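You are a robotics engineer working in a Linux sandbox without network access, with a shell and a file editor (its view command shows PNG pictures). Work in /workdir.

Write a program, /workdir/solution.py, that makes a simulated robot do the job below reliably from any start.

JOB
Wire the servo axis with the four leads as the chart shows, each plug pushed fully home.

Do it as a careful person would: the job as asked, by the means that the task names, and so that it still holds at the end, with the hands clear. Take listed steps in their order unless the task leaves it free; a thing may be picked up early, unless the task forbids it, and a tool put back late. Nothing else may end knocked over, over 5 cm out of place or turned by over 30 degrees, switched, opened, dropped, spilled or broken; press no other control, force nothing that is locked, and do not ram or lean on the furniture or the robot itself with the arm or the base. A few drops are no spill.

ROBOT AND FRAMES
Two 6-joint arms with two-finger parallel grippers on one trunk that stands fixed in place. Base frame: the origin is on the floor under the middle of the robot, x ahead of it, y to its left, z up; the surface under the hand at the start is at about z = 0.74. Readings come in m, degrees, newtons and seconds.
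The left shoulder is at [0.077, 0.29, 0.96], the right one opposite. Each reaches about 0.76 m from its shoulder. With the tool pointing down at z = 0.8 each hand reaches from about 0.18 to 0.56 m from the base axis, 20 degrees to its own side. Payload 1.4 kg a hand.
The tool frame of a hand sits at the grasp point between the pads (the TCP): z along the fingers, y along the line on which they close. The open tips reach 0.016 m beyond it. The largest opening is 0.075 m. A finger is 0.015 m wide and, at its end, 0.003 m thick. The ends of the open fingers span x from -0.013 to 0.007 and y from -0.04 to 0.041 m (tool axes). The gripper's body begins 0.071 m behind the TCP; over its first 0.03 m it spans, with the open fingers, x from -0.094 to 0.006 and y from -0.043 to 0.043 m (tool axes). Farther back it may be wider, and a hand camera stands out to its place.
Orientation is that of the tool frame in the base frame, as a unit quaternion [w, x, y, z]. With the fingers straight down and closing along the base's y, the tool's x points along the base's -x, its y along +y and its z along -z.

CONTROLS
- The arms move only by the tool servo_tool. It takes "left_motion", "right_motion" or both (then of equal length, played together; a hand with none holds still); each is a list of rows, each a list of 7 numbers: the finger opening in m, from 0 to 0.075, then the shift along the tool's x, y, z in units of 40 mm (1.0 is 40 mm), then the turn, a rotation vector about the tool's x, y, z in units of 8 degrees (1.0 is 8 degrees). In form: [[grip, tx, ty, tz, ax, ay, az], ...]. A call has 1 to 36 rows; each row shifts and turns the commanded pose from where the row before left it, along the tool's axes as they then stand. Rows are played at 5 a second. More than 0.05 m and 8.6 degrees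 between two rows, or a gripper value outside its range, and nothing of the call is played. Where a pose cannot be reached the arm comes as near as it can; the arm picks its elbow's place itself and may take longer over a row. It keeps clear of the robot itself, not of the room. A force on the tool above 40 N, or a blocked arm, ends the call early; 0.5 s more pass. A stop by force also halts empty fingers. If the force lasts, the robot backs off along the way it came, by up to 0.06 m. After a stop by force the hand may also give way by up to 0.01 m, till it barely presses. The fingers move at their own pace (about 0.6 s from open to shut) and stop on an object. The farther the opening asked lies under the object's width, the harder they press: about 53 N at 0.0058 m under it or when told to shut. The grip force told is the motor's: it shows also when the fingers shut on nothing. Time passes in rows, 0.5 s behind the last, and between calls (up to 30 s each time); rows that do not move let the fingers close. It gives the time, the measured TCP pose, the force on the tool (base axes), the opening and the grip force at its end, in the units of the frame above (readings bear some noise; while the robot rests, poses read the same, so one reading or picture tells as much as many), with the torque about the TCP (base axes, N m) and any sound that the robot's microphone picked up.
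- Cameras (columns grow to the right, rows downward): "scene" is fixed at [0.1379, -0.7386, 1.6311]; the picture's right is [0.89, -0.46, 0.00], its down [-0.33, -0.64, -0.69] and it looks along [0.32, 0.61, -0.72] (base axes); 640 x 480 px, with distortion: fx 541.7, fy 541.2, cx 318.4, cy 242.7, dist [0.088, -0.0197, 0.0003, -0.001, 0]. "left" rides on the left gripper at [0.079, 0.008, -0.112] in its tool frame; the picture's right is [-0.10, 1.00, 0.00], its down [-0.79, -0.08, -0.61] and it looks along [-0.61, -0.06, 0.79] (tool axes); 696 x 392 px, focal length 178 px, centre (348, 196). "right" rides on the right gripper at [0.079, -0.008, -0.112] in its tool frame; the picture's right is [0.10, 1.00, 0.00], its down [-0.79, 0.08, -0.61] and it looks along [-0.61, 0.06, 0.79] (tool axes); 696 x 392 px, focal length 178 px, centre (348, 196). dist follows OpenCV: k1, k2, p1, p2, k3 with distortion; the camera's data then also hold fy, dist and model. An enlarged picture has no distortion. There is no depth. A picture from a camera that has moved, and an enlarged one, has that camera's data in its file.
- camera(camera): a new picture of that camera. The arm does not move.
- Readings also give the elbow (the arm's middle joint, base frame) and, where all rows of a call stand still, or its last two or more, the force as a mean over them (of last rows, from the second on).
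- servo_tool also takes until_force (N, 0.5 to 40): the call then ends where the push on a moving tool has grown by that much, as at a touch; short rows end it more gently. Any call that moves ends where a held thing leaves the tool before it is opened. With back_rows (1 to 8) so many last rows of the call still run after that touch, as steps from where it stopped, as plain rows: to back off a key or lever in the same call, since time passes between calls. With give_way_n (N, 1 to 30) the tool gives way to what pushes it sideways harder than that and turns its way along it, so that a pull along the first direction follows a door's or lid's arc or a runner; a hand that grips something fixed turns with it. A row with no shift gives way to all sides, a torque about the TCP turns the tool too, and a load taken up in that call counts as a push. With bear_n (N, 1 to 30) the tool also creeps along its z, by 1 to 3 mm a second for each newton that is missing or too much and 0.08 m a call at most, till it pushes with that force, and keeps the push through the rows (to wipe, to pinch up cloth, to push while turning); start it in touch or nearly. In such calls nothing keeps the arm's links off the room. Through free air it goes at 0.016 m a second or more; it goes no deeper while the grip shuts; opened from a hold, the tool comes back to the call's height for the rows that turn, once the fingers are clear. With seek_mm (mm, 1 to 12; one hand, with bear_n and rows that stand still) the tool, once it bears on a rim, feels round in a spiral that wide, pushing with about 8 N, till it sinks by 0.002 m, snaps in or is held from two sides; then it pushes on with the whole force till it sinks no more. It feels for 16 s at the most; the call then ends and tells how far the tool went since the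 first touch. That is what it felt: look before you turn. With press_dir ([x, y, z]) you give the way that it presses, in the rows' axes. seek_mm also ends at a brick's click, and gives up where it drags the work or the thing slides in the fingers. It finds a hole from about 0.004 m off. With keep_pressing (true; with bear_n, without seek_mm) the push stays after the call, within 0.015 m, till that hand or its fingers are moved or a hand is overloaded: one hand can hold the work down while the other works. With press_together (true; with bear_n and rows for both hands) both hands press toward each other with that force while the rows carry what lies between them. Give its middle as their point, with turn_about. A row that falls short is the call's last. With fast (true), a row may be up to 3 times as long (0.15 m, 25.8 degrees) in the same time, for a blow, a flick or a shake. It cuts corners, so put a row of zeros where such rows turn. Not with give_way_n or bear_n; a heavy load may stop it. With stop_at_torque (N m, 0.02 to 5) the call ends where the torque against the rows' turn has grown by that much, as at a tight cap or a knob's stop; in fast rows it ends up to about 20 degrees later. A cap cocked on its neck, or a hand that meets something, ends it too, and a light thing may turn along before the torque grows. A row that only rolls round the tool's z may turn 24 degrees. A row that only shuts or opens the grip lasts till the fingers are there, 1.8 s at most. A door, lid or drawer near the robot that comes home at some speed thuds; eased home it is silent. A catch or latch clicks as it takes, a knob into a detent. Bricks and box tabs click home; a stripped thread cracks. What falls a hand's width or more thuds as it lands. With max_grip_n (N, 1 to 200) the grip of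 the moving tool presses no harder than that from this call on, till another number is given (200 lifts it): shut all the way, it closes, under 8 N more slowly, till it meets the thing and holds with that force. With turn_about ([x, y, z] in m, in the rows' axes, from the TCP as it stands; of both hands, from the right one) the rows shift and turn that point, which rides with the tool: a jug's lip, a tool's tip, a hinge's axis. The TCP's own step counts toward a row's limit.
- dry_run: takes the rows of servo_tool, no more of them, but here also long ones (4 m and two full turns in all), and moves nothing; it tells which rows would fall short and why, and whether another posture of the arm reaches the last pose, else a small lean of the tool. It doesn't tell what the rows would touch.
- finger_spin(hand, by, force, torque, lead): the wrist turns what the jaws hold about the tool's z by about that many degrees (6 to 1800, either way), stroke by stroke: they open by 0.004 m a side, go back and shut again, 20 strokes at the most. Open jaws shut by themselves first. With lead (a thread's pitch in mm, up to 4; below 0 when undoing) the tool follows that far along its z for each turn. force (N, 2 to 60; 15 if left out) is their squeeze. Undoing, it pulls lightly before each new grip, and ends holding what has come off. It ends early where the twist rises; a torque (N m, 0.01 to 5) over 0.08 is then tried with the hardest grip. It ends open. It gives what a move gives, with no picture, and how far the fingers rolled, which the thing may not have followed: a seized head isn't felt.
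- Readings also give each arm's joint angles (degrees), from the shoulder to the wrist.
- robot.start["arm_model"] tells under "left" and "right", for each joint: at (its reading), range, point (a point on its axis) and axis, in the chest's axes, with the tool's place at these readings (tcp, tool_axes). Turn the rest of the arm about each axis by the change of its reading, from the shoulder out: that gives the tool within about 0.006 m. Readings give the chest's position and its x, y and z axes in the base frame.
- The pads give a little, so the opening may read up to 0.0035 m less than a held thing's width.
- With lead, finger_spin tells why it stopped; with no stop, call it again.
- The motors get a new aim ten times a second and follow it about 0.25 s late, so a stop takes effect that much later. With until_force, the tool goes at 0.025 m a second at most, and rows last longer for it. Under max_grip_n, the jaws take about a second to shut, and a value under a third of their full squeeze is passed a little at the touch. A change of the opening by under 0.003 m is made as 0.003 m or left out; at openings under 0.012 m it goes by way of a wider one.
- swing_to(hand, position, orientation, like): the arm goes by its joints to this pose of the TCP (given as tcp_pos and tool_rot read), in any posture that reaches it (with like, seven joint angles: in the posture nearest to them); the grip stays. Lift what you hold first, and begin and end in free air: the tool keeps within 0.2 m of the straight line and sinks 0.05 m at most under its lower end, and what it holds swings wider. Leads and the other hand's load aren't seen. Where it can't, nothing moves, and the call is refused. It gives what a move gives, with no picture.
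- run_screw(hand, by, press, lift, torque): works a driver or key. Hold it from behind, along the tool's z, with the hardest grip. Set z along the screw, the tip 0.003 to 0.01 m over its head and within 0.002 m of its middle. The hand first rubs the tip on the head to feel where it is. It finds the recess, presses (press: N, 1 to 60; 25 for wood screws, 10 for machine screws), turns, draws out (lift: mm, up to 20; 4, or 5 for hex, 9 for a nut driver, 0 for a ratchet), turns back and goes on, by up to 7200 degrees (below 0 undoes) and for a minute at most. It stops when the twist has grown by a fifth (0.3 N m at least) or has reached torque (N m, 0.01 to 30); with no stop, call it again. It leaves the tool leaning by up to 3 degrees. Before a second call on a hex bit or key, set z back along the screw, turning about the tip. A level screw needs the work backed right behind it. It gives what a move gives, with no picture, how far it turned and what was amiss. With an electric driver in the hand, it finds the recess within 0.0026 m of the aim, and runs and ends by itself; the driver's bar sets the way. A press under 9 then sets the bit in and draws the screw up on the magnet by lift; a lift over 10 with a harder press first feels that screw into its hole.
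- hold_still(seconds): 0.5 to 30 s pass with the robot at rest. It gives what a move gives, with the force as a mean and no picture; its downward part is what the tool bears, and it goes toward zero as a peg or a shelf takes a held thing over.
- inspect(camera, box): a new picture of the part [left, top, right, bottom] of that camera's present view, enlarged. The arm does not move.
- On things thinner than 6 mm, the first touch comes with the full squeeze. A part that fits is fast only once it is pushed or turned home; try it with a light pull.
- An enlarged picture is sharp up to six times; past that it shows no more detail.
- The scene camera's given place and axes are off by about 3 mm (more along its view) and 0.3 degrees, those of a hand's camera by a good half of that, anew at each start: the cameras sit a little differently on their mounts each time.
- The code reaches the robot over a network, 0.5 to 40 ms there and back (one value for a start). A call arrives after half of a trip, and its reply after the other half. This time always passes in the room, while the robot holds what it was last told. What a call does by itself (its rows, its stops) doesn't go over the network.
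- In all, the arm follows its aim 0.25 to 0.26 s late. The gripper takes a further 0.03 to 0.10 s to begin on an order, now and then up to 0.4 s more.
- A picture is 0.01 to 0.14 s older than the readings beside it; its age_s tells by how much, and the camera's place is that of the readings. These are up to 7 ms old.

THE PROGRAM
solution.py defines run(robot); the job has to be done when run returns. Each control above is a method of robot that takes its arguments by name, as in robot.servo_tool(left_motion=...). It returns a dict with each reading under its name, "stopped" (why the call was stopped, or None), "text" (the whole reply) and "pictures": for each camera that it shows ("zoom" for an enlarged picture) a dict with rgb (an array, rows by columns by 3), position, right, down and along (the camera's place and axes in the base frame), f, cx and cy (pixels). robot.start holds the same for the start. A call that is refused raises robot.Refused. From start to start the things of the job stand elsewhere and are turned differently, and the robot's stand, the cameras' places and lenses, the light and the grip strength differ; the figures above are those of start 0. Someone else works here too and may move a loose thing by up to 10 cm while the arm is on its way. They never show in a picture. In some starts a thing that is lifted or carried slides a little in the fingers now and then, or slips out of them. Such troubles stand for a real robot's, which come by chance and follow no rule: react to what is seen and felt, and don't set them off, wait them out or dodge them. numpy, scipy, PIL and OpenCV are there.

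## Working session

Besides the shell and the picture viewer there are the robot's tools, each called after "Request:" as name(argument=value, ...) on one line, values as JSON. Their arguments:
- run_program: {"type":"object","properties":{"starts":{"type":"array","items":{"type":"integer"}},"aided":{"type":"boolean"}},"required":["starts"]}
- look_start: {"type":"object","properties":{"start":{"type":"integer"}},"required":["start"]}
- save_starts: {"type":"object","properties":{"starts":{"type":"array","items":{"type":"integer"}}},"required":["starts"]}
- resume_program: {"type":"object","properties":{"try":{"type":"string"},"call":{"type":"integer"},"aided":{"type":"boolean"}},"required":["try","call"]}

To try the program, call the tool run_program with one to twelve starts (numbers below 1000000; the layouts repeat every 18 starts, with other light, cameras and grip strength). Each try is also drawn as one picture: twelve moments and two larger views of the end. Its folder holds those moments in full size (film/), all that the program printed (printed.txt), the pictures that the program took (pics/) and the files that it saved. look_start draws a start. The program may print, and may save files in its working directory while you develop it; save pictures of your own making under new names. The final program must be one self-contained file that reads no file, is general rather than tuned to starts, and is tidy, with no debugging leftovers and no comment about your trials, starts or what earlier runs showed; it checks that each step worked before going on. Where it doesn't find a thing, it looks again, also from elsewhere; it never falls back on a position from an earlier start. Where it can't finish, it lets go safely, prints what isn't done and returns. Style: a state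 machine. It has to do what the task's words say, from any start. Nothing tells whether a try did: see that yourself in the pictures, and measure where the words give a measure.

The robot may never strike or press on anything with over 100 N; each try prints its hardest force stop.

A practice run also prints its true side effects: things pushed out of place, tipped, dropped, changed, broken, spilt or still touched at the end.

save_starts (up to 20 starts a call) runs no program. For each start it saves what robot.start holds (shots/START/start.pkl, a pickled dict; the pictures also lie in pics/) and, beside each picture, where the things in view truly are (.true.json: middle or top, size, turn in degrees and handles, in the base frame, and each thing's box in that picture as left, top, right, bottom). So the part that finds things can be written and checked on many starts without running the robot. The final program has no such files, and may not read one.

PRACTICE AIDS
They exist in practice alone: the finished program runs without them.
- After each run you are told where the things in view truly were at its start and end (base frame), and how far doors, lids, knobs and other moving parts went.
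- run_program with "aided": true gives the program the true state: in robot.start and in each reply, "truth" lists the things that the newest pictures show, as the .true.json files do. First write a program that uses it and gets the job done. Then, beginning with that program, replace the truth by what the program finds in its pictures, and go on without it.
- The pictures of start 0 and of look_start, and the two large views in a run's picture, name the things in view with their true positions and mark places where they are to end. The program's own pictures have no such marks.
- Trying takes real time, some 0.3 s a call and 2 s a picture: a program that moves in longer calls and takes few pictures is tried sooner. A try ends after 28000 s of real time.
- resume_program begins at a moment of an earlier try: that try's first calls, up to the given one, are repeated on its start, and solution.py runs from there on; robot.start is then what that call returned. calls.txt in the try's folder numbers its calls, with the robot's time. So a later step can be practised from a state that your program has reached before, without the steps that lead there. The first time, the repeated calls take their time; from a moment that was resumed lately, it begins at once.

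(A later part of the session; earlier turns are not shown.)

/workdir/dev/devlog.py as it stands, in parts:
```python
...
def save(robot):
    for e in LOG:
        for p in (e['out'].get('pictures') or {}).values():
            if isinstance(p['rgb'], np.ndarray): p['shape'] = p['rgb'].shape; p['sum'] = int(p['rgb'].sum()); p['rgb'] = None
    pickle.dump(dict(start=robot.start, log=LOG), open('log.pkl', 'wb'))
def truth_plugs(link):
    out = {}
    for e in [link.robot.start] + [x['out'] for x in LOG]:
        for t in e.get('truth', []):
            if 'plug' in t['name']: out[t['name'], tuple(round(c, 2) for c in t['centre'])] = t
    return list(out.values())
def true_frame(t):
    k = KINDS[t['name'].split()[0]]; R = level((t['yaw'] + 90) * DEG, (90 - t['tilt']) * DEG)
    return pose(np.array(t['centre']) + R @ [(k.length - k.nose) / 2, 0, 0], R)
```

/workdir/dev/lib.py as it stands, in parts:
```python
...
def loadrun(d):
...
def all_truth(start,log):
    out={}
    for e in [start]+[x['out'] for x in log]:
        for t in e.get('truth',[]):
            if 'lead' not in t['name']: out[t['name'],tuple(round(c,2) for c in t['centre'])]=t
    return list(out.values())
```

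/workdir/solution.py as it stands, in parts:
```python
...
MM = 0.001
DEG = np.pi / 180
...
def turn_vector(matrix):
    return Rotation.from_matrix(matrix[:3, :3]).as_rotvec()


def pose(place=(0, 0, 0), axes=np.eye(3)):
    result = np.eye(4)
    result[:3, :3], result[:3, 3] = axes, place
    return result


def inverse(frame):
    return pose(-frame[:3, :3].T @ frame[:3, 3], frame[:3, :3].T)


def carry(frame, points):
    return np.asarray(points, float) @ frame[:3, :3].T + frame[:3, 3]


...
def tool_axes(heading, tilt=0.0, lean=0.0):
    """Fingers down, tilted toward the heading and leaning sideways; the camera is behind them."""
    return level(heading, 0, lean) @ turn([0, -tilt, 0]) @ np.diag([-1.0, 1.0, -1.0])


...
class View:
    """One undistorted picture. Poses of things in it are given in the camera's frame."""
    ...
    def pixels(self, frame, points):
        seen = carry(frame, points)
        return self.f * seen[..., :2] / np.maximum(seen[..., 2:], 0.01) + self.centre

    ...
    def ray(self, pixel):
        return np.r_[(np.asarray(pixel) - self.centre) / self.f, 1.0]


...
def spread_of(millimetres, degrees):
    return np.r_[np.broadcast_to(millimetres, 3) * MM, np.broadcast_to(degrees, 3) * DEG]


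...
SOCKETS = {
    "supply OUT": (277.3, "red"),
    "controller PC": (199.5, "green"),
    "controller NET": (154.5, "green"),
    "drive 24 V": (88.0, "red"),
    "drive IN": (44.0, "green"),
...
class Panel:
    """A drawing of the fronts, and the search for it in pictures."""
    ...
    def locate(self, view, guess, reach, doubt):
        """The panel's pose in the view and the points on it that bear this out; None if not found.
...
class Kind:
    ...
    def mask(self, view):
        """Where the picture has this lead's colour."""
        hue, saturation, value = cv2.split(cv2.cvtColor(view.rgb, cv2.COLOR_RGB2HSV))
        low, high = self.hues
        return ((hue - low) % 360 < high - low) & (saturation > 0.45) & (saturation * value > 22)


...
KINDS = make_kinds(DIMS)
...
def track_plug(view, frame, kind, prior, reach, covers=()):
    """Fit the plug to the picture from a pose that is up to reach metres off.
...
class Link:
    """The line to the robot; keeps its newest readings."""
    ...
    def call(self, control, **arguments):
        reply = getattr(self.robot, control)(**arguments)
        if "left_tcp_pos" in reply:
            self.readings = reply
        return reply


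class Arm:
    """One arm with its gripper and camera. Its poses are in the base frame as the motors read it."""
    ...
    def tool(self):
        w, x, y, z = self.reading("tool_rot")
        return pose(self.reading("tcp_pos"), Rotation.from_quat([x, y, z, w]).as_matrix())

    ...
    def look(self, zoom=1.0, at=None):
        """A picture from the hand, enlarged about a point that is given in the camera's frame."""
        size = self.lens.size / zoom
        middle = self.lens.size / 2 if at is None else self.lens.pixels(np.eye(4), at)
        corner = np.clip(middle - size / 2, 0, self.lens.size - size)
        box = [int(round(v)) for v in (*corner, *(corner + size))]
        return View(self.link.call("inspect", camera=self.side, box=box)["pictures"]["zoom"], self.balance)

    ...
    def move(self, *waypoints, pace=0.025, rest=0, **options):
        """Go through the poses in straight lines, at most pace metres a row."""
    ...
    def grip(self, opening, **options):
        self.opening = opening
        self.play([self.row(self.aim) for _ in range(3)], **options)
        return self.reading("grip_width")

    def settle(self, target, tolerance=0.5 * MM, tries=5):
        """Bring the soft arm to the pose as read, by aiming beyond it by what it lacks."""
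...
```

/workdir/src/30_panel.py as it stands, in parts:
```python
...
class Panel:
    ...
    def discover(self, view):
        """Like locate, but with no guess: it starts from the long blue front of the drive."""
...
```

```bash
cd /workdir && cat src/30_panel.py src/40_plug.py
```

```text
# ---------------------------------------------------------------- the devices' front panel
# The four fronts lie in one plane. Its frame has x into the devices, y to the left and z up,
# with the origin in the drive's middle socket. The tables below are in millimetres.

SOCKET_HEIGHT = 45 * MM
# left edge, right edge, grey of the front, grey of its lettering
FRONTS = ((315, 239, 85, 200), (225, 129, 175, 40), (115, -115, 68, 205), (-129, -215, 48, 215))
OPENINGS = {"red": (18.4, 10.1), "green": (14.05, 10.1), "yellow": (17.4, 7.5), "orange": (14.0, 14.0)}
SOCKETS = {
    "supply OUT": (277.3, "red"),
    "controller PC": (199.5, "green"),
    "controller NET": (154.5, "green"),
    "drive 24 V": (88.0, "red"),
    "drive IN": (44.0, "green"),
    "drive OUT": (0.0, "green"),
    "drive ENC": (-44.0, "yellow"),
    "drive MOTOR": (-88.0, "orange"),
    "motor ENC": (-149.5, "yellow"),
    "motor MOTOR": (-194.5, "orange"),
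}
# word, left end, right end, height of its middle, height of its letters
WORDS = (
    ("OUT", 288.85, 265.4, 21.7, 7.9), ("PC", 206.55, 192.25, 21.65, 7.9), ("NET", 165.45, 143.15, 21.65, 7.9),
    ("24 V", 99.65, 76.45, 21.65, 7.9), ("IN", 49.05, 39.05, 21.6, 7.9), ("OUT", 11.6, -11.85, 21.65, 7.9),
    ("ENC", -32.7, -55.45, 21.7, 7.9), ("MOTOR", -69.75, -106.7, 21.6, 7.2),
    ("ENC", -138.15, -160.9, 21.7, 7.9), ("MOTOR", -176.2, -213.15, 21.55, 7.2),
    ("POWER", 310.5, 279.35, -29.3, 5.9), ("SUPPLY", 276.5, 243.75, -29.35, 5.9),
    ("CONTROLLER", 219.7, 134.35, -29.4, 8.5), ("AXIS", 47.35, 9.25, -29.45, 11.7),
    ("DRIVE", 2.8, -46.8, -29.45, 11.7), ("SERVO", -133.25, -168.85, -29.5, 7.2),
    ("MOTOR", -172.85, -210.35, -29.45, 7.2),
)
# the typeface: where a letter's ink begins and ends, and how far the next letter begins
LETTERS = {
    "A": (5, 142, 148), "C": (8, 140, 148), "D": (14, 139, 148), "E": (14, 129, 137), "I": (14, 43, 57),
    "L": (14, 119, 125), "M": (14, 157, 171), "N": (14, 134, 148), "O": (8, 151, 159), "P": (14, 130, 137),
    "R": (14, 144, 148), "S": (6, 129, 137), "T": (2, 123, 125), "U": (12, 135, 148), "V": (1, 135, 137),
    "W": (0, 193, 193), "X": (2, 135, 137), "Y": (3, 133, 137), "2": (7, 106, 114), "4": (3, 113, 114),
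    " ": (0, 0, 57),
}
KERNING = {"TO": -4, "LY": -19, "RV": -4}


class Panel:
    """A drawing of the fronts, and the search for it in pictures."""

    LEFT, TOP, WIDTH, HEIGHT, FINE = 330, 45, 560, 100, 10

    def __init__(self):
        self.drawing = np.full((self.HEIGHT * self.FINE, self.WIDTH * self.FINE), 60, np.float32)
        self.words, self.marks, self.scaled = [], [], {}
        for left, right, grey, _ in FRONTS:
            self.patch(left, right, 0, 80)[:] = grey
        for word in WORDS:
            self.write(*word)
        for place, colour in SOCKETS.values():
            self.outline(place, colour)

    def patch(self, left, right, middle, height):
        x0, x1, y0, y1 = (int(round(self.FINE * v)) for v in (
            self.LEFT - left, self.LEFT - right, self.TOP - middle - height / 2, self.TOP - middle + height / 2))
        return self.drawing[y0:y1, x0:x1]

    def write(self, word, left, right, middle, height):
        font = ImageFont.load_default(100)
        ink = next(front[3] for front in FRONTS if front[0] > left > front[1])
        starts = np.cumsum([0] + [LETTERS[a][2] + KERNING.get(a + b, 0) for a, b in zip(word, word[1:])])
        spans = starts[:, None] + np.array([LETTERS[letter][:2] for letter in word])
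        spans = np.interp(spans, (spans[0, 0], spans[-1, 1]), (left, right))
        self.words.append(((left + right) / 2, middle, left - right + 3, height + 4))
        for letter, (begin, end) in zip(word, spans):
            if letter == " ":
                continue
            image = Image.new("L", (160, 160))
            ImageDraw.Draw(image).text((20, 20), letter, 255, font, stroke_width=3)
            patch = self.patch(begin, end, middle, height)
            cover = cv2.resize(np.array(image.crop(image.getbbox()), np.float32) / 255, patch.shape[::-1],
                               interpolation=cv2.INTER_AREA)
            patch += cover * (ink - patch)
            self.marks.append(((begin + end) / 2, middle, max(begin - end + 2, 7), height + 3))

    def outline(self, place, colour):
        width, height = OPENINGS[colour]
        patch = self.patch(place + 12, place - 12, 0, 24)
        z, y = np.abs(np.indices(patch.shape) + 0.5 - 12 * self.FINE) / self.FINE
        beyond = np.hypot(y, z) - width / 2 if colour == "orange" else np.maximum(y - width / 2, z - height / 2)
        patch += np.clip(0.5 + (0.33 - beyond) * self.FINE, 0, 1) * (min(150, 260 - 0.8 * patch.max()) - patch)
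        patch += np.clip(0.5 - (0.33 + beyond) * self.FINE, 0, 1) * (42 - patch)
        self.marks.append((place, 0, width + 3, height + 3))

    def match(self, view, frame, boxes, reach, fine, least):
        """Find each box of the drawing within reach mm of where the frame puts it.

        Gives the boxes' middles on the panel, their pixels in the picture and their likeness.
        """
        if fine not in self.scaled:
            size = (int(self.WIDTH * fine), int(self.HEIGHT * fine))
            self.scaled[fine] = cv2.GaussianBlur(cv2.resize(self.drawing, size, interpolation=cv2.INTER_AREA),
                                                 (0, 0), 0.7)
        points, pixels, scores = [], [], []
        ry, rz = np.ceil(np.broadcast_to(reach, 2) * fine).astype(int)
        for y, z, width, height in boxes:
            corners = np.array([(0, y + a * width / 2, z + b * height / 2) for a in (-1, 1) for b in (-1, 1)]) * MM
            if not view.holds(view.pixels(frame, corners), -min(ry, rz) / 2).all():
                continue
            x0, x1 = (int(round((self.LEFT - y + a * width / 2) * fine)) for a in (-1, 1))
            y0, y1 = (int(round((self.TOP - z + a * height / 2) * fine)) for a in (-1, 1))
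            ys, zs = np.meshgrid(self.LEFT - (np.arange(x0 - ry, x1 + ry) + 0.5) / fine,
                                 self.TOP - (np.arange(y0 - rz, y1 + rz) + 0.5) / fine)
            flat = sample(view.grey, view.pixels(frame, np.stack([0 * ys, ys, zs], -1) * MM))
            score = cv2.matchTemplate(cv2.GaussianBlur(flat, (0, 0), 0.6), self.scaled[fine][y0:y1, x0:x1],
                                      cv2.TM_CCOEFF_NORMED)
            _, best, _, (a, b) = cv2.minMaxLoc(score)
            if best < least or not (0 < a < 2 * ry and 0 < b < 2 * rz):
                continue
            shift = np.array([0, a - ry + peak_shift(*score[b, a - 1:a + 2]),
                              b - rz + peak_shift(*score[b - 1:b + 2, a])]) / fine
            points.append(np.array([0, y, z]) * MM)
            pixels.append(view.pixels(frame, points[-1] - shift * MM))
            scores.append(best)
        return np.reshape(points, (-1, 3)), np.reshape(pixels, (-1, 2)), np.array(scores)

    @staticmethod
    def adjust(view, frame, points, pixels, scores, scale, prior):
        normals = np.tile(np.eye(2), (len(points), 1))
        weights = np.repeat(scores ** 4 * np.where(points[:, 2] == 0, 4.0, 1.0), 2)
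        for widen in (6, 2.5, 1):
            frame, miss = fit_pose(view, frame, np.repeat(points, 2, 0), np.repeat(pixels, 2, 0), normals,
                                   weights, scale * widen, prior)
        return frame, np.hypot(*miss.reshape(-1, 2).T) < 3 * scale

    def locate(self, view, guess, reach, doubt):
        """The panel's pose in the view and the points on it that bear this out; None if not found.

        reach is how many mm the guess may be off along the panel, doubt how many degrees it may be turned.
        """
        axis = inverse(guess) @ np.r_[view.ray(view.size / 2), 0]
        eye = inverse(guess)[:3, 3]
        aim = np.array([0, np.clip(eye[1] - eye[0] * axis[1] / max(axis[0], 0.3), -0.2, 0.3), 0])
        sharpness = view.f * MM / carry(guess, aim)[2]
        centred = guess @ pose(aim)
        prior = (centred, spread_of(np.max(reach) + 3, doubt))
        fine = float(np.clip(np.round(2 * sharpness) / 2, 1.5, 4))
        stages = [(self.marks, 3.0, fine, 0.7, 0.35), (self.marks, 1.2, fine, 0.75, 0.15)]
        if np.max(reach) > 3:
            stages[:0] = [(self.words, reach, 1.0, 0.6, 1.5), (self.words, 6.0, 1.5, 0.6, 0.7)]
        frame, backed = centred, None
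        for boxes, search, scale, least, noise in stages:
            points, pixels, scores = self.match(view, frame @ pose(-aim), boxes, search, scale, least)
            if len(points) == 0:
                continue
            frame, good = self.adjust(view, frame, points - aim, pixels, scores, max(noise * sharpness, 0.25), prior)
            backed = points[good]
        if backed is None or len(backed) < 6:
            return None
        return frame @ pose(-aim), backed

    def discover(self, view):
        """Like locate, but with no guess: it starts from the long blue front of the drive."""
        hue, saturation, value = cv2.split(cv2.cvtColor(view.rgb, cv2.COLOR_RGB2HSV))
        blue = ((np.abs(hue - 222) < 25) & (saturation > 0.35) & (value > 25)).astype(np.uint8)
        count, labels, stats, _ = cv2.connectedComponentsWithStats(blue)
        best = None
        for label in 1 + np.argsort(-stats[1:, cv2.CC_STAT_AREA])[:2]:
            spots = view.on_level(np.argwhere(labels == label)[:, ::-1], TABLE_Z + 0.04)[:, :2]
            middle = np.median(spots, axis=0)
            if not 0.2 < middle[0] < 0.8:
                continue
            for heading in np.arange(-32, 33, 8) * DEG:
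                guess = pose([*middle, TABLE_Z + SOCKET_HEIGHT], level(heading))
                found = self.locate(view, inverse(view.camera) @ guess, (45, 25), 6)
                if found and (best is None or len(found[1]) > len(best[1])):
                    best = found
        return best and self.locate(view, best[0], 3, 5)


# ---------------------------------------------------------------- the plugs
# A plug's frame has x along its nose, y across its width and z up, with the origin in the
# shoulder that lies against the panel once it is home. Sizes are in millimetres.

def box(begin, end, width, height, rounding=0.0):
    corners = np.array([(x, a * (width / 2 - rounding), b * (height / 2 - rounding))
                        for x in (begin + rounding, end - rounding) for a in (-1, 1) for b in (-1, 1)])
    if rounding:
        octant = np.array([(a, b, 4 - a - b) for a in range(5) for b in range(5 - a)], float)
        octant *= rounding / np.linalg.norm(octant, axis=1, keepdims=True)
        corners = np.concatenate([corner + octant * np.sign(corner - corners.mean(0)) for corner in corners])
    return corners * MM


def lathe(*rings):
    """A round part from its rings, each as its place along x and its diameter."""
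    around = np.linspace(0, 2 * np.pi, 32, endpoint=False)
    return np.concatenate([np.c_[np.full(32, x), d / 2 * np.cos(around), d / 2 * np.sin(around)]
                           for x, d in rings]) * MM


class Part:
    """A convex piece of a plug or a finger; look is "colour", "black" or "other"."""

    def __init__(self, points, look):
        self.points, self.look = points, look
        self.planes = np.unique(ConvexHull(points).equations.round(6), axis=0)

    def hides(self, eye, points, grown):
        """Which points the part, grown by that much, hides from the eye."""
        start = self.planes[:, :3] @ eye + self.planes[:, 3] - grown
        rate = (points - eye) @ self.planes[:, :3].T
        with np.errstate(divide="ignore", invalid="ignore"):
            crossing = -start / rate
        enters = np.where(rate < 0, crossing, 0).max(axis=1)
        leaves = np.where(rate > 0, crossing, 1).min(axis=1)
        return enters < leaves


class Kind:
    """The shape and colour of one lead's plugs."""

    def __init__(self, name, hues, tint, width, height, length, nose, parts):
        self.name, self.hues, self.tint = name, hues, np.array(tint, np.float32)
        self.width, self.height, self.length, self.nose = (v * MM for v in (width, height, length, nose))
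        self.parts = [Part(points, look) for points, look in parts]
        self.round = name == "orange"

    def mask(self, view):
        """Where the picture has this lead's colour."""
        hue, saturation, value = cv2.split(cv2.cvtColor(view.rgb, cv2.COLOR_RGB2HSV))
        low, high = self.hues
        return ((hue - low) % 360 < high - low) & (saturation > 0.45) & (saturation * value > 22)


def make_kinds(d):
    def boxy(name, hues, tint, v, nose_look):
        width, height, length, rounding, nose, nose_width, nose_height, tail, root, end = v
        return Kind(name, hues, tint, width, height, length, nose, [
            (box(-length, 0, width, height, rounding), "colour"),
            (box(0, nose, nose_width, nose_height), nose_look),
            (lathe((-length, root), (-length - tail, end)), "black")])
    kinds = {}
    if "red" in d: kinds["red"] = boxy("red", (-20, 11), (1, -0.5, -0.5), d["red"], "colour")
    if "green" in d: kinds["green"] = boxy("green", (100, 165), (-0.6, 1, -0.4), d["green"], "other")
    if "yellow" in d: kinds["yellow"] = boxy("yellow", (39, 68), (0.5, 0.5, -1), d["yellow"], "other")
    if "orange" in d:
        dia, length, rear, cone, ring0, ring1, ringd, nose, nosed, tail, root, end = d["orange"]
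        kinds["orange"] = Kind("orange", (12, 38), (1, -0.2, -0.8), dia, dia, length, nose, [
            (lathe((-length, rear), (-cone, dia), (-ring0, dia)), "colour"),
            (lathe((0, nosed), (nose, nosed)), "other"),
            (lathe((-length, root), (-length - tail, end)), "black"),
            (lathe((-ring0, ringd), (0, ringd)), "other")])
    return kinds


DIMS = {"red": [22, 16, 28, 1.5, 10, 16.5, 8.5, 10, 9, 6], "green": [15, 15, 27, 1.5, 14, 12, 8, 10, 8, 5],
        "yellow": [26, 15, 31, 1.5, 10, 15.5, 6, 10, 8, 5], "orange": [20, 34, 14, 23, 7, 1, 20, 12, 12, 10, 10, 7]}
KINDS = make_kinds(DIMS)


def outline_points(view, frame, kind, covers=()):
    """Points on the visible outlines of a plug's parts, their outward normals in the picture, and their parts.

    covers are other parts that may stand in the way, each with its pose in the view.
    """
    eye = inverse(frame)[:3, 3]
    points, normals, owners = [], [], []
    for index, part in enumerate(kind.parts):
        pixels = view.pixels(frame, part.points)
        ring = cv2.convexHull(pixels.astype(np.float32), returnPoints=False).ravel()
        after = np.roll(ring, -1)
        edges = pixels[after] - pixels[ring]
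        lengths = np.maximum(np.hypot(*edges.T), 1e-9)
        ends = np.cumsum(lengths)
        stations = np.arange(0.5, ends[-1], max(2.0, view.f / np.linalg.norm(eye) * 0.7 * MM))
        on = np.searchsorted(ends, stations)
        share = ((ends[on] - stations) / lengths[on])[:, None]
        found = share * part.points[ring[on]] + (1 - share) * part.points[after[on]]
        outward = edges[on][:, ::-1] * (1, -1) / lengths[on, None]
        outward *= np.sign(np.sum(outward * (pixels[ring[on]] - pixels.mean(0)), axis=1))[:, None]
        nearer = found + 0.6 * MM * (eye - found) / np.linalg.norm(eye)
        free = np.ones(len(found), bool)
        for other in kind.parts:
            if other is not part:
                free &= ~other.hides(eye, nearer, 0.1 * MM)
        for other, place in covers:
            free &= ~other.hides(inverse(place)[:3, 3], carry(inverse(place) @ frame, found), 0.0)
        points.append(found[free])
        normals.append(outward[free])
        owners.append(np.full(free.sum(), index))
    return np.concatenate(points), np.concatenate(normals), np.concatenate(owners)


def find_edges(view, frame, kind, reach, covers=()):
    """Look across the plug's outline for the picture's edges, up to reach pixels to either side.

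    Gives the outline's points, normals and parts, the edges' pixels and how clear each edge is (0 to 1).
    """
    points, normals, owners = outline_points(view, frame, kind, covers)
    pixels = view.pixels(frame, points)
    inside = view.holds(pixels, 3)
    points, normals, owners, pixels = points[inside], normals[inside], owners[inside], pixels[inside]
    if len(points) == 0:
        return points, normals, owners, pixels, np.zeros(0)
    steps = np.arange(-int(reach) - 4, int(reach) + 5)
    lines = pixels[:, None] + steps[:, None] * normals[:, None]
    along = (normals[:, ::-1] * (1, -1))[:, None]
    rgb = sum(sample(view.rgb, lines + side * along) for side in (-1, 0, 1)) / 3
    rgb = cv2.GaussianBlur(rgb, (5, 1), 0.9)
    outer, inner = rgb[:, 3:-1] + rgb[:, 4:], rgb[:, 1:-3] + rgb[:, :-4]
    total = (outer + inner).mean(axis=2) + 40
    tinted = (inner - outer) @ kind.tint / total
    darker = (outer - inner).max(axis=2) / total * (inner.max(axis=2) < 1.1 * inner.min(axis=2) + 60)
    changed = np.abs((outer - inner).mean(axis=2)) / total
    looks = np.array([part.look for part in kind.parts])[owners][:, None]
    strength = np.where(looks == "colour", tinted, np.where(looks == "black", darker, changed))
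    offsets = steps[2:-2]
    peaks = (strength[:, 1:-1] >= strength[:, :-2]) & (strength[:, 1:-1] >= strength[:, 2:])
    best = 1 + np.argmax(peaks * strength[:, 1:-1] / (1 + (offsets[1:-1] / reach) ** 2), axis=1)
    rows = np.arange(len(points))
    height = strength[rows, best]
    found = offsets[best] + peak_shift(strength[rows, best - 1], height, strength[rows, best + 1])
    clear = np.clip((height - 0.03) / 0.15, 0, 1) * peaks[rows, best - 1]
    return points, normals, owners, pixels + found[:, None] * normals, clear


def track_plug(view, frame, kind, prior, reach, covers=()):
    """Fit the plug to the picture from a pose that is up to reach metres off.

    Gives the pose and the share of the coloured body's visible outline that lies on an edge.
    """
    sharpness = view.f / frame[2, 3]
    last = max(1.5, 0.5 * MM * sharpness)
    support = 0.0
    for search in np.r_[np.geomspace(max(reach * sharpness, last), last, 5), last]:
        points, normals, owners, targets, clear = find_edges(view, frame, kind, search, covers)
        if np.sum(owners == 0) < 8:
            return frame, 0.0
        plain = np.array([part.look == "other" for part in kind.parts])[owners]
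        weights = clear * np.where(plain, 0.5 if search < 1.5 * MM * sharpness else 0.1, 1.0) / 4
        frame, miss = fit_pose(view, frame, points, targets, normals, weights, max(search / 4, 0.5), prior)
        support = np.mean(((np.abs(miss) < last) & (clear > 0.2))[owners == 0])
    return frame, support
```

```bash
cd /workdir && cat src/50_arm.py dev/lib.py dev/devlog.py dev/mont.py; cat solution.py | tail -50
```

```text
# ---------------------------------------------------------------- the arms

WIDE = 0.075


class Link:
    """The line to the robot; keeps its newest readings."""

    def __init__(self, robot):
        self.robot = robot
        self.readings = robot.start

    def call(self, control, **arguments):
        reply = getattr(self.robot, control)(**arguments)
        if "left_tcp_pos" in reply:
            self.readings = reply
        return reply


class Arm:
    """One arm with its gripper and camera. Its poses are in the base frame as the motors read it."""

    def __init__(self, link, side):
        start = link.robot.start
        self.link, self.side = link, side
        self.sign = 1 if side == "left" else -1
        chest = pose(start["chest position"], np.array(start["chest axes"]).T)
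        self.kinematics = Kinematics(start["arm_model"][side], chest)
        self.lens = View(start["pictures"][side])
        self.mount = inverse(self.tool) @ self.lens.camera
        self.balance = np.ones(3)
        self.aim = self.tool
        self.opening = WIDE

    def reading(self, name):
        return self.link.readings[f"{self.side}_{name}"]

    @property
    def tool(self):
        w, x, y, z = self.reading("tool_rot")
        return pose(self.reading("tcp_pos"), Rotation.from_quat([x, y, z, w]).as_matrix())

    @property
    def angles(self):
        return np.radians(self.reading("joint angles"))[self.kinematics.used]

    @property
    def force(self):
        return np.array(self.reading("wrist_force"))

    def look(self, zoom=1.0, at=None):
        """A picture from the hand, enlarged about a point that is given in the camera's frame."""
        size = self.lens.size / zoom
        middle = self.lens.size / 2 if at is None else self.lens.pixels(np.eye(4), at)
        corner = np.clip(middle - size / 2, 0, self.lens.size - size)
        box = [int(round(v)) for v in (*corner, *(corner + size))]
        return View(self.link.call("inspect", camera=self.side, box=box)["pictures"]["zoom"], self.balance)

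    def row(self, target):
        step = inverse(self.aim) @ target
        self.aim = target
        return [float(v) for v in (self.opening, *(step[:3, 3] / 0.04), *(turn_vector(step) / (8 * DEG)))]

    def play(self, rows, **options):
        """Play rows; False if the robot stopped them early."""
        for first in range(0, len(rows), 36):
            reply = self.link.call("servo_tool", **{f"{self.side}_motion": rows[first:first + 36]}, **options)
            if reply["stopped"]:
                self.aim = self.tool
                return False
        return True

    def move(self, *waypoints, pace=0.025, rest=0, **options):
        """Go through the poses in straight lines, at most pace metres a row."""
        rows = []
        for target in waypoints:
            origin = self.aim
            distance, angle = gap(origin, target)
            count = max(1, int(np.ceil(max(distance / pace, angle / min(7.5 * DEG, 5 * pace)))))
            rows += [self.row(blend(origin, target, (i + 1) / count)) for i in range(count)]
        return self.play(rows + [self.row(self.aim) for _ in range(rest)], **options)

    def grip(self, opening, **options):
        self.opening = opening
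        self.play([self.row(self.aim) for _ in range(3)], **options)
        return self.reading("grip_width")

    def settle(self, target, tolerance=0.5 * MM, tries=5):
        """Bring the soft arm to the pose as read, by aiming beyond it by what it lacks."""
        for _ in range(tries):
            distance, angle = gap(self.tool, target)
            if distance < tolerance and angle < 0.5 * DEG + 5 * tolerance:
                return True
            aim = self.aim @ inverse(self.tool) @ target
            if gap(aim, target)[0] > 0.02 or not self.move(aim, pace=0.01, rest=1):
                return False
        return gap(self.tool, target)[0] < 2 * tolerance
import pickle,time,sys,glob,json,os
for _f in sorted(glob.glob('/workdir/src/[1-4]*.py')): exec(compile(open(_f).read(),_f,'exec'))
np.set_printoptions(precision=2,suppress=True,linewidth=200)
sys.path.insert(0,'/workdir/dev')
from mont import mont
def draw_plug(view,frame,kind,covers=(),im=None,up=1):
    if im is None: im=cv2.resize(view.rgb.clip(0,255).astype(np.uint8),None,fx=up,fy=up,interpolation=cv2.INTER_CUBIC)
    p,n,o=outline_points(view,frame,kind,covers)
    for u,k in zip((view.pixels(frame,p)+.5)*up-.5,o): cv2.circle(im,tuple((u*16).round().astype(int).tolist()),14,[(0,255,255),(255,0,255),(0,80,255),(0,255,0)][k],-1,cv2.LINE_AA,4)
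    return im
def loadpic(p):
    c={k:np.array(v) if isinstance(v,list) else v for k,v in json.load(open(p+'.json')).items()}
    c['rgb']=np.array(Image.open(p+'.png').convert('RGB')); return c
def true_frame(t):
    k=KINDS[t['name'].split()[0]];R=level((t['yaw']+90)*DEG,(90-t['tilt'])*DEG)
    return pose(np.array(t['centre'])+R@[(k.length-k.nose)/2,0,0],R)
def loadrun(d):
    L=pickle.load(open(d+'/log.pkl','rb'))
    files=[f for f in sorted(glob.glob(d+'/pics/*.png')) if not f.split('/')[-1].startswith('000_')]
    pics=[p for e in L['log'] for p in (e['out'].get('pictures') or {}).values()]
    assert len(files)==len(pics),(len(files),len(pics))
    class Lazy(dict):
        def __getitem__(s,k):
            return np.array(Image.open(s['file']).convert('RGB')) if k=='rgb' else dict.__getitem__(s,k)
    i=0
    for e in L['log']:
        for k,p in (e['out'].get('pictures') or {}).items():
            e['pic']=Lazy(p,file=files[i]);i+=1
    return L['start'],L['log']
def all_truth(start,log):
    out={}
    for e in [start]+[x['out'] for x in log]:
        for t in e.get('truth',[]):
            if 'lead' not in t['name']: out[t['name'],tuple(round(c,2) for c in t['centre'])]=t
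    return list(out.values())


import pickle
np.set_printoptions(precision=2, suppress=True, linewidth=200)
LOG = []
NOTES = {}
_call = Link.call
def _logged(self, control, **k):
    o = _call(self, control, **k)
    LOG.append(dict(name=control, args=k, out=o, readings={a: b for a, b in self.readings.items() if a not in ('pictures', 'truth', 'text', 'arm_model')}, notes=dict(NOTES)))
    return o
Link.call = _logged
def save(robot):
    for e in LOG:
        for p in (e['out'].get('pictures') or {}).values():
            if isinstance(p['rgb'], np.ndarray): p['shape'] = p['rgb'].shape; p['sum'] = int(p['rgb'].sum()); p['rgb'] = None
    pickle.dump(dict(start=robot.start, log=LOG), open('log.pkl', 'wb'))
def truth_plugs(link):
    out = {}
    for e in [link.robot.start] + [x['out'] for x in LOG]:
        for t in e.get('truth', []):
            if 'plug' in t['name']: out[t['name'], tuple(round(c, 2) for c in t['centre'])] = t
    return list(out.values())
def true_frame(t):
    k = KINDS[t['name'].split()[0]]; R = level((t['yaw'] + 90) * DEG, (90 - t['tilt']) * DEG)
    return pose(np.array(t['centre']) + R @ [(k.length - k.nose) / 2, 0, 0], R)
import sys
from PIL import Image, ImageDraw
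def mont(files,out,cols=2,scale=1):
    ims=[Image.open(f).convert('RGB') if isinstance(f,str) else Image.fromarray(f) for f in files]
    if scale!=1: ims=[i.resize((int(i.width*scale),int(i.height*scale)),Image.LANCZOS) for i in ims]
    w=max(i.width for i in ims);h=max(i.height for i in ims)
    M=Image.new('RGB',(w*cols,h*((len(ims)+cols-1)//cols)))
    for k,i in enumerate(ims):
        M.paste(i,(w*(k%cols),h*(k//cols)))
        if isinstance(files[k],str): ImageDraw.Draw(M).text((w*(k%cols)+3,h*(k//cols)+3),files[k].split('/')[-1],fill=(255,0,255))
    M.save(out)
if __name__=='__main__':
    mont(sys.argv[3:],'/workdir/v/m.png',int(sys.argv[1]),float(sys.argv[2]))
            if distance < tolerance and angle < 0.5 * DEG + 5 * tolerance:
                return True
            aim = self.aim @ inverse(self.tool) @ target
            if gap(aim, target)[0] > 0.02 or not self.move(aim, pace=0.01, rest=1):
                return False
        return gap(self.tool, target)[0] < 2 * tolerance


import pickle
np.set_printoptions(precision=2, suppress=True, linewidth=200)
LOG = []
NOTES = {}
_call = Link.call
def _logged(self, control, **k):
    o = _call(self, control, **k)
    LOG.append(dict(name=control, args=k, out=o, readings={a: b for a, b in self.readings.items() if a not in ('pictures', 'truth', 'text', 'arm_model')}, notes=dict(NOTES)))
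    return o
Link.call = _logged
def save(robot):
    for e in LOG:
        for p in (e['out'].get('pictures') or {}).values():
            if isinstance(p['rgb'], np.ndarray): p['shape'] = p['rgb'].shape; p['sum'] = int(p['rgb'].sum()); p['rgb'] = None
    pickle.dump(dict(start=robot.start, log=LOG), open('log.pkl', 'wb'))
def truth_plugs(link):
    out = {}
    for e in [link.robot.start] + [x['out'] for x in LOG]:
        for t in e.get('truth', []):
            if 'plug' in t['name']: out[t['name'], tuple(round(c, 2) for c in t['centre'])] = t
    return list(out.values())
def true_frame(t):
    k = KINDS[t['name'].split()[0]]; R = level((t['yaw'] + 90) * DEG, (90 - t['tilt']) * DEG)
    return pose(np.array(t['centre']) + R @ [(k.length - k.nose) / 2, 0, 0], R)
def run(robot):
    link=Link(robot);arms=[Arm(link,s) for s in('left','right')]
    try:
        for a in arms:
            NOTES['tag']='over';a.opening=0.0
            a.move(pose([.33,a.sign*.36,1.0],tool_axes(a.sign*40*DEG)),pace=.04)
        for a in arms:
            NOTES['tag']='panel'
            a.move(pose([.33,a.sign*.08,.93],tool_axes(-a.sign*10*DEG,45*DEG)),rest=1,pace=.04)
            a.look(1); a.look(1.8,[0,-.4,1])
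            NOTES['tag']='over'
            a.move(pose([.40,a.sign*.40,1.0],tool_axes(a.sign*15*DEG,20*DEG)),rest=1,pace=.04)
            a.look(1.4,[0,-.4,1])
            a.move(pose([.46,a.sign*.36,1.0],tool_axes(a.sign*80*DEG,-5*DEG)),rest=1,pace=.04)
            a.look(1.4,[0,-.4,1])
            a.move(pose([.30,a.sign*.40,.97],tool_axes(a.sign*30*DEG)),pace=.04)
        link.call('camera',camera='scene')
    finally: save(robot)
```

View /workdir/start0/pics/000_scene.png

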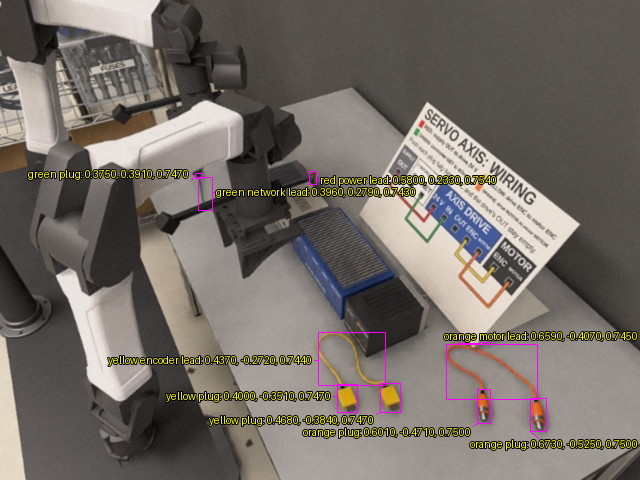

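```bash
cd /workdir && cat dev/e4.py; cat dev/t_plug0.py | head -40; python3 - <<'E'
exec(open('dev/lib.py').read())
s,log=loadrun('runs/006_start0')
for t in all_truth(s,log): print(t)
print(s['truth'][0] if s['truth'] else None)
print([t for t in s['truth'] if 'lead' in t['name']][:1])
E
ls runs/005_start1/pics
```

```text
def run(robot):
    link=Link(robot);arms=[Arm(link,s) for s in('left','right')]
    try:
        for a in arms:
            NOTES['tag']='over';a.opening=0.0
            a.move(pose([.33,a.sign*.33,1.0],tool_axes(a.sign*40*DEG)))
        for a in arms:
            NOTES['tag']='over'
            a.move(pose([.46,a.sign*.30,.99],tool_axes(a.sign*80*DEG,15*DEG)),rest=1)
            a.look(1); a.look(1.7,[0,-.25,1])
            NOTES['tag']='panel'
            a.move(pose([.38,a.sign*.2,.93],tool_axes(0,50*DEG)),pose([.38,a.sign*.08,.91],tool_axes(-a.sign*10*DEG,60*DEG)),rest=1)
            a.look(1); a.look(2,[0,-.33,1])
            a.move(pose([.38,a.sign*.3,.93],tool_axes(0,40*DEG)))
            NOTES['tag']='plug'
            done=set()
            for t in sorted(truth_plugs(link),key=lambda t:t['centre'][0]):
                if t['centre'][1]*a.sign<0 or t['name'] in done: continue
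                done.add(t['name']);F=true_frame(t);hd=heading_of(F)
                for tilt,lean in((30,0),(15,0),(45,0),(30,15),(45,15),(15,15)):
                    T=pose(carry(F,[-.015,0,.05]),tool_axes(hd,tilt*DEG,-a.sign*lean*DEG))
                    q=a.kinematics.solve(T,a.angles)
                    if q is not None and a.kinematics.margin(q)>5*DEG: break
                else: continue
                if T[0,3]>.5 and abs(T[1,3])<.33: continue
                a.opening=.05;NOTES['plug']=t
                U=T.copy();U[2,3]=.9
                a.move(U,T,rest=1)
                a.look(3,carry(inverse(a.tool@a.mount)@F,[-.015,0,0]))
                a.move(U)
            a.move(pose([.33,a.sign*.36,.97],tool_axes(a.sign*40*DEG)))
        link.call('camera',camera='scene')
    finally: save(robot)
exec(open('/workdir/dev/lib.py').read())
from scipy.optimize import minimize
D='runs/003_start11/pics/'
cases=[('038','green',[.418,.389,.747],3),('041','green',[.418,.389,.747],3),('045','red',[.646,.46,.748],-31),('051','orange',[.551,-.362,.75],-158),('055','yellow',[.46,-.437,.747],173)]
ims=[]
for f,n,c,yaw in cases:
    v=View(loadpic(D+f+'_zoom'));k=KINDS[n]
    T=inverse(v.camera)@true_frame(dict(name=n,centre=c,yaw=yaw,tilt=90))
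    m=cv2.morphologyEx(k.mask(v).astype(np.uint8),cv2.MORPH_OPEN,np.ones((55,55)));ys,xs=np.nonzero(m)
    cen=carry(T,[-k.length/2,0,0]);T[:3,3]+=v.ray([xs.mean(),ys.mean()])*cen[2]-cen
    for r in (6,3): T,s=track_plug(v,T,k,(T,spread_of(10,6)),r*MM)
    print(f,s);ims.append(draw_plug(v,T,k))
mont(ims,'v/m.png',2)
{'name': 'green plug', 'centre': [0.375, 0.391, 0.747], 'size': [0.015, 0.015, 0.041], 'yaw': -13.0, 'tilt': 90, 'foot_top_z': [0.74, 0.755]}
{'name': 'green plug', 'centre': [0.463, 0.371, 0.747], 'size': [0.015, 0.015, 0.041], 'yaw': -13.0, 'tilt': 90, 'foot_top_z': [0.74, 0.755]}
{'name': 'yellow plug', 'centre': [0.4, -0.351, 0.747], 'size': [0.026, 0.015, 0.041], 'yaw': 171.0, 'tilt': 90, 'foot_top_z': [0.74, 0.755]}
{'name': 'yellow plug', 'centre': [0.468, -0.384, 0.747], 'size': [0.026, 0.015, 0.041], 'yaw': 171.0, 'tilt': 90, 'foot_top_z': [0.74, 0.755]}
{'name': 'orange plug', 'centre': [0.601, -0.471, 0.75], 'size': [0.02, 0.02, 0.046], 'yaw': 143.0, 'tilt': 90, 'foot_top_z': [0.74, 0.76]}
{'name': 'orange plug', 'centre': [0.673, -0.525, 0.75], 'size': [0.02, 0.02, 0.046], 'yaw': 143.0, 'tilt': 90, 'foot_top_z': [0.74, 0.76]}
{'name': 'red plug', 'centre': [0.521, 0.274, 0.748], 'size': [0.022, 0.016, 0.038], 'yaw': 1.0, 'tilt': 90, 'foot_top_z': [0.74, 0.756]}
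{'name': 'red plug', 'centre': [0.611, 0.275, 0.748], 'size': [0.022, 0.016, 0.038], 'yaw': 1.0, 'tilt': 90, 'foot_top_z': [0.74, 0.756]}
{'name': 'wiring chart', 'centre': [0.761, -0.155, 0.873], 'size': [0.42, 0.193, 0.265], 'yaw': -90.0, 'tilt': 0, 'foot_top_z': [0.74, 1.005]}
{'name': 'red power lead', 'centre': [0.58, 0.233, 0.754], 'corners': [[0.526, 0.252, 0.754], [0.522, 0.242, 0.748], [0.609, 0.195, 0.765], [0.629, 0.227, 0.761]], 'top_z': 0.774}
[{'name': 'red power lead', 'centre': [0.58, 0.233, 0.754], 'corners': [[0.526, 0.252, 0.754], [0.522, 0.242, 0.748], [0.609, 0.195, 0.765], [0.629, 0.227, 0.761]], 'top_z': 0.774}]
000_left.json
000_left.png
000_right.json
000_right.png
000_scene.json
000_scene.png
005_zoom.json
005_zoom.png
006_zoom.json
006_zoom.png
008_zoom.json
008_zoom.png
009_zoom.json
009_zoom.png
013_zoom.json
013_zoom.png
018_zoom.json
018_zoom.png
019_zoom.json
019_zoom.png
022_zoom.json
022_zoom.png
023_zoom.json
023_zoom.png
027_zoom.json
027_zoom.png
031_zoom.json
031_zoom.png
034_scene.json
034_scene.png
```

```bash
cd /workdir && python3 dev/mont.py 2 1 runs/005_start1/pics/013_zoom.png runs/005_start1/pics/027_zoom.png runs/005_start1/pics/031_zoom.png runs/005_start1/pics/008_zoom.png
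```

```text
(no output)
```

View /workdir/v/m.png

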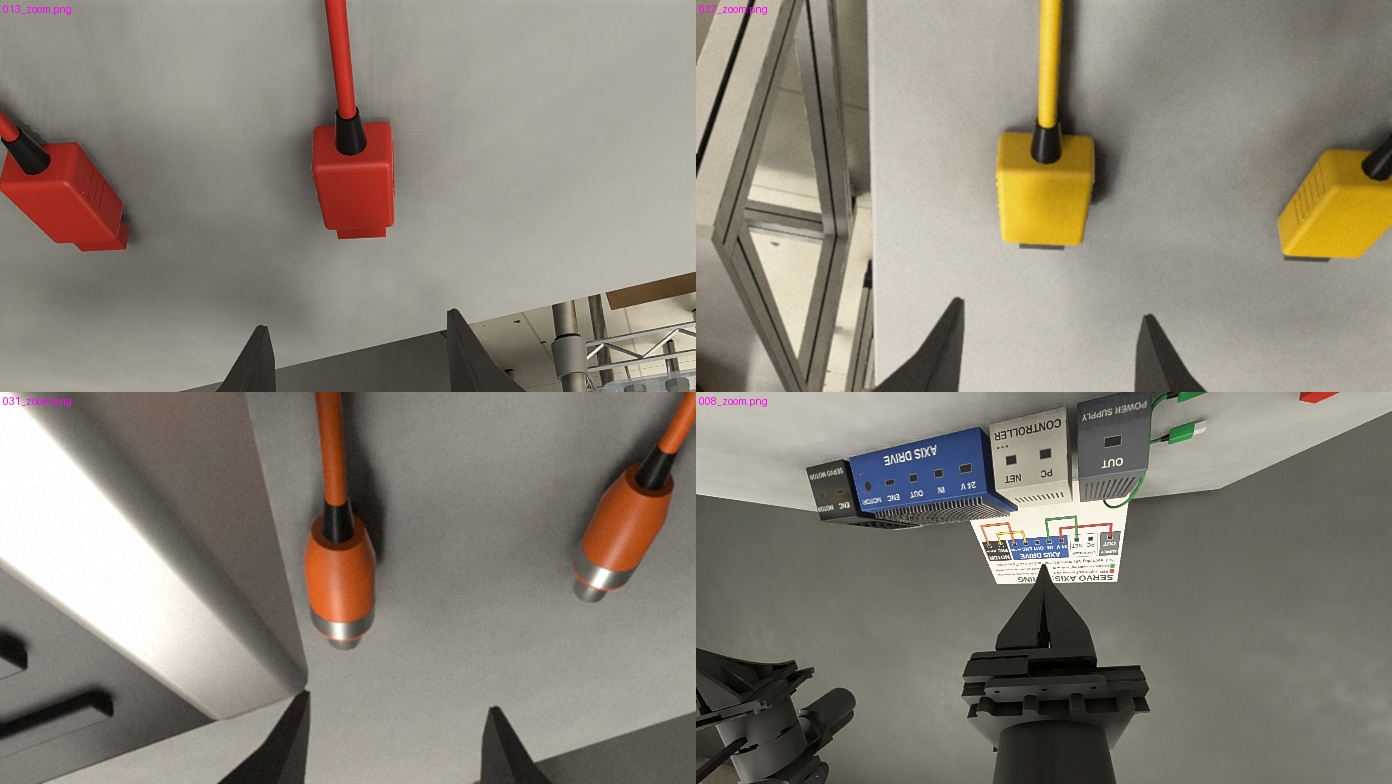

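```bash
cd /workdir && cat > dev/build.sh <<'E'
#!/bin/bash
# usage: dev/build.sh [experiment.py]
cd /workdir
if [ -n "$1" ]; then cat src/[0-9]*.py dev/devlog.py "$@" > solution.py; else cat src/[0-9]*.py > solution.py; fi
python3 -m py_compile solution.py && rm -rf __pycache__
E
chmod +x dev/build.sh
cat > dev/e6.py <<'E'


def scene_zoom(link, point, half=40):
    p = link.robot.start['pictures']['scene']; v = View(p)
    u = v.pixels(inverse(v.camera), np.array(point))
    link.call('inspect', camera='scene', box=[int(u[0]-half*4/3), int(u[1]-half), int(u[0]+half*4/3), int(u[1]+half)])
def show(T): return f"{T[:3,3]*1000} {turn_vector(T)/DEG}"
def blob_start(v, k, T):
    size = int(0.009 * v.f / T[2, 3])
    m = cv2.morphologyEx(k.mask(v).astype(np.uint8), cv2.MORPH_OPEN, np.ones((size, size)))
    n, lab, st, cen = cv2.connectedComponentsWithStats(m)
    c = carry(T, [-k.length / 2, 0, 0]); u = v.pixels(np.eye(4), c)
    i = 1 + np.argmin(np.hypot(*(cen[1:] - u).T))
    T = T.copy(); T[:3, 3] += v.ray(cen[i]) * c[2] - c
    return T
def run(robot):
    link=Link(robot);L,R=[Arm(link,s) for s in('left','right')]; panel=Panel()
    try:
        L.move(pose([.30,.36,1.0],tool_axes(40*DEG)),pace=.04)
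        a=R; a.opening=.045
        a.move(pose([.33,a.sign*.08,.93],tool_axes(-a.sign*10*DEG,45*DEG)),rest=1,pace=.04)
        v=a.look(1.8,[0,-.4,1]); P=v.camera@panel.discover(v)[0]; print('panel',show(P))
        t=min((t for t in truth_plugs(link) if t['name']=='yellow plug'),key=lambda t:t['centre'][0])
        k=KINDS['yellow'];F=true_frame(t)
        G=pose([-.026,0,.012],tool_axes(0,30*DEG))
        U=F@G;U[2,3]=.92
        a.move(U)
        for h in (.06,.025):
            a.move(pose([0,0,h])@F@G,rest=1)
            T=inverse(a.tool@a.mount)@F
            v=a.look(3,carry(T,[-.015,0,0]))
            T=blob_start(v,k,T)
            for r in (6,3): T,s=track_plug(v,T,k,(T,spread_of(10,6)),r*MM)
            F=v.camera@T;print('plug',s,show(F))
        a.move(F@G,pace=.008,rest=1);print('settle',a.settle(F@G,1*MM),a.force)
        T=inverse(a.tool@a.mount)@F
        v=a.look(3,carry(T,[-.015,0,0]));scene_zoom(link,t['centre'])
        print('grip',a.grip(0.0),link.readings['text'])
        v=a.look(3,carry(T,[-.015,0,0]));scene_zoom(link,t['centre'])
        a.move(pose([0,0,.1])@a.aim,rest=1)
        v=a.look(3,carry(T,[-.015,0,0]))
        T,s=track_plug(v,T,k,(T,spread_of(3,6)),3*MM);print('in hand',s,show(inverse(a.mount@T)))
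        G=inverse(a.mount@T)
        S=P@pose([0,SOCKETS['drive ENC'][0]*MM,0])
        a.move(pose([0,0,.05])@S@pose([-.07,0,0])@G,S@pose([-.04,0,0])@G,rest=1)
        for d in (.04,.02,.014):
            if d<.04: a.move(S@pose([-d,0,0])@G,pace=.008,rest=1); print(a.settle(S@pose([-d,0,0])@G))
            v=a.look(2.5,carry(T,[0,0,0]))
            T,s=track_plug(v,T,k,(T,spread_of(3,6)),2*MM);G=inverse(a.mount@T)
            f=panel.locate(v,inverse(v.camera)@P,15 if d==.04 else 3,4)
            P=v.camera@f[0];S=P@pose([0,SOCKETS['drive ENC'][0]*MM,0])
            print(d,s,len(f[1]),'plug in socket',show(inverse(S)@v.camera@T),'G',show(G))
        scene_zoom(link,S[:3,3],60)
    finally: save(robot)
E
dev/build.sh dev/e6.py
```

```text
(no output)
```

Request:
run_program(starts=[0], aided=true)

```text
start 0: the program ran to its end; ended at 30 s after 30 calls; force stops 0; side effects: rig yellow lead a is still touched; picture: runs/008_start0/film.png
truly, at the start (base frame, m): red power lead middle [0.58, 0.233, 0.754]; green network lead middle [0.396, 0.279, 0.743]; green plug middle [0.375, 0.391, 0.747], turned -13.0 degrees; green plug middle [0.463, 0.371, 0.747], turned -13.0 degrees; yellow encoder lead middle [0.437, -0.272, 0.744]; yellow plug middle [0.4, -0.351, 0.747], turned 171.0 degrees; yellow plug middle [0.468, -0.384, 0.747], turned 171.0 degrees; orange motor lead middle [0.659, -0.407, 0.745]; orange plug middle [0.601, -0.471, 0.75], turned 143.0 degrees; orange plug middle [0.673, -0.525, 0.75], turned 143.0 degrees
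truly, at the end (base frame, m): red power lead middle [0.58, 0.233, 0.754]; green network lead middle [0.396, 0.279, 0.743]; green plug middle [0.375, 0.391, 0.747], turned -13.0 degrees; green plug middle [0.463, 0.371, 0.747], turned -13.0 degrees; yellow encoder lead middle [0.365, -0.119, 0.76]; yellow plug middle [0.449, -0.122, 0.786], turned -88.0 degrees; yellow plug middle [0.445, -0.181, 0.747], turned -155.0 degrees; orange motor lead middle [0.659, -0.407, 0.745]; orange plug middle [0.601, -0.471, 0.75], turned 143.0 degrees; orange plug middle [0.673, -0.525, 0.75], turned 143.0 degrees; wiring chart middle [0.761, -0.155, 0.873], turned -90.0 degrees
panel [478.63 -79.08 772.53] [0.21 1.92 0.23]
plug 0.9820359281437125 [ 394.41 -363.24  745.47] [  -3.77    1.66 -100.64]
plug 0.937888198757764 [ 394.84 -362.76  746.05] [  -2.31    1.94 -100.39]
settle True [ 0.2  0.4 -1.2]
grip 0.0249 time: 15.5
left_tcp_pos: [0.2967, 0.3617, 1.0001]
left_tool_rot: [0.002, -0.343, 0.939, 0.0]
left_wrist_force: [-0.8, -0.4, -0.8]
left_mean force: [-0.75, -0.34, -0.37]
left_wrist_torque: [0.04, -0.01, -0.01]
left_grip_width: 0.075
left_finger_force: 0.1
left_joint angles: [-18.5, 2.7, 0.0, 97.1, 79.9, 90.0, 21.6]
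left_elbow: [0.091, 0.31, 1.224]
right_tcp_pos: [0.3992, -0.3376, 0.7577]
right_tool_rot: [0.151, 0.738, 0.621, -0.217]
right_wrist_force: [0.0, -0.2, 0.8]
right_mean force: [0.11, 0.09, -0.19]
right_wrist_torque: [0.01, -0.05, 0.0]
right_grip_width: 0.0249
right_finger_force: 53.2
right_joint angles: [1.1, 38.1, 0.0, 108.6, 42.7, 119.3, 103.4]
right_elbow: [0.2431, -0.2961, 1.1679]
right joints allow a turn about the tool's z of: [10.0, -230.0]
chest position: [0.0002, 0.0, 0.96]
chest axes: [[1.0, 0.0, 0.0], [0.0, 1.0, 0.0], [0.0, 0.0, 1.0]]
in hand 0.881578947368421 [-28.17  -0.24  12.54] [ -0.61 150.4    0.99]
0.04 0.8357142857142857 29 plug in socket [-42.79  -0.42  -5.71] [-1.33 -0.03 -1.77] G [-28.86  -1.16  13.15] [ -3.02 150.48   2.66]
False
0.02 0.8169014084507042 30 plug in socket [-17.9   -1.54  -2.22] [ 0.21 -0.19  0.8 ] G [-30.67  -0.88  13.51] [ -2.26 150.98   1.94]
True
0.014 0.05704697986577181 30 plug in socket [-13.23  -0.48   2.27] [-4.78  0.45  2.08] G [-620.77  -39.42  -10.83] [  2.28 150.55   7.45]
```

```bash
cd /workdir && ls runs/008_start0/pics/*.png && python3 dev/mont.py 3 0.75 $(ls runs/008_start0/pics/*zoom.png | tail -n +4)
```

```text
runs/008_start0/pics/000_left.png
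runs/008_start0/pics/000_right.png
runs/008_start0/pics/000_scene.png
runs/008_start0/pics/003_zoom.png
runs/008_start0/pics/007_zoom.png
runs/008_start0/pics/009_zoom.png
runs/008_start0/pics/013_zoom.png
runs/008_start0/pics/014_zoom.png
runs/008_start0/pics/016_zoom.png
runs/008_start0/pics/017_zoom.png
runs/008_start0/pics/019_zoom.png
runs/008_start0/pics/022_zoom.png
runs/008_start0/pics/030_zoom.png
runs/008_start0/pics/033_zoom.png
runs/008_start0/pics/034_zoom.png
```

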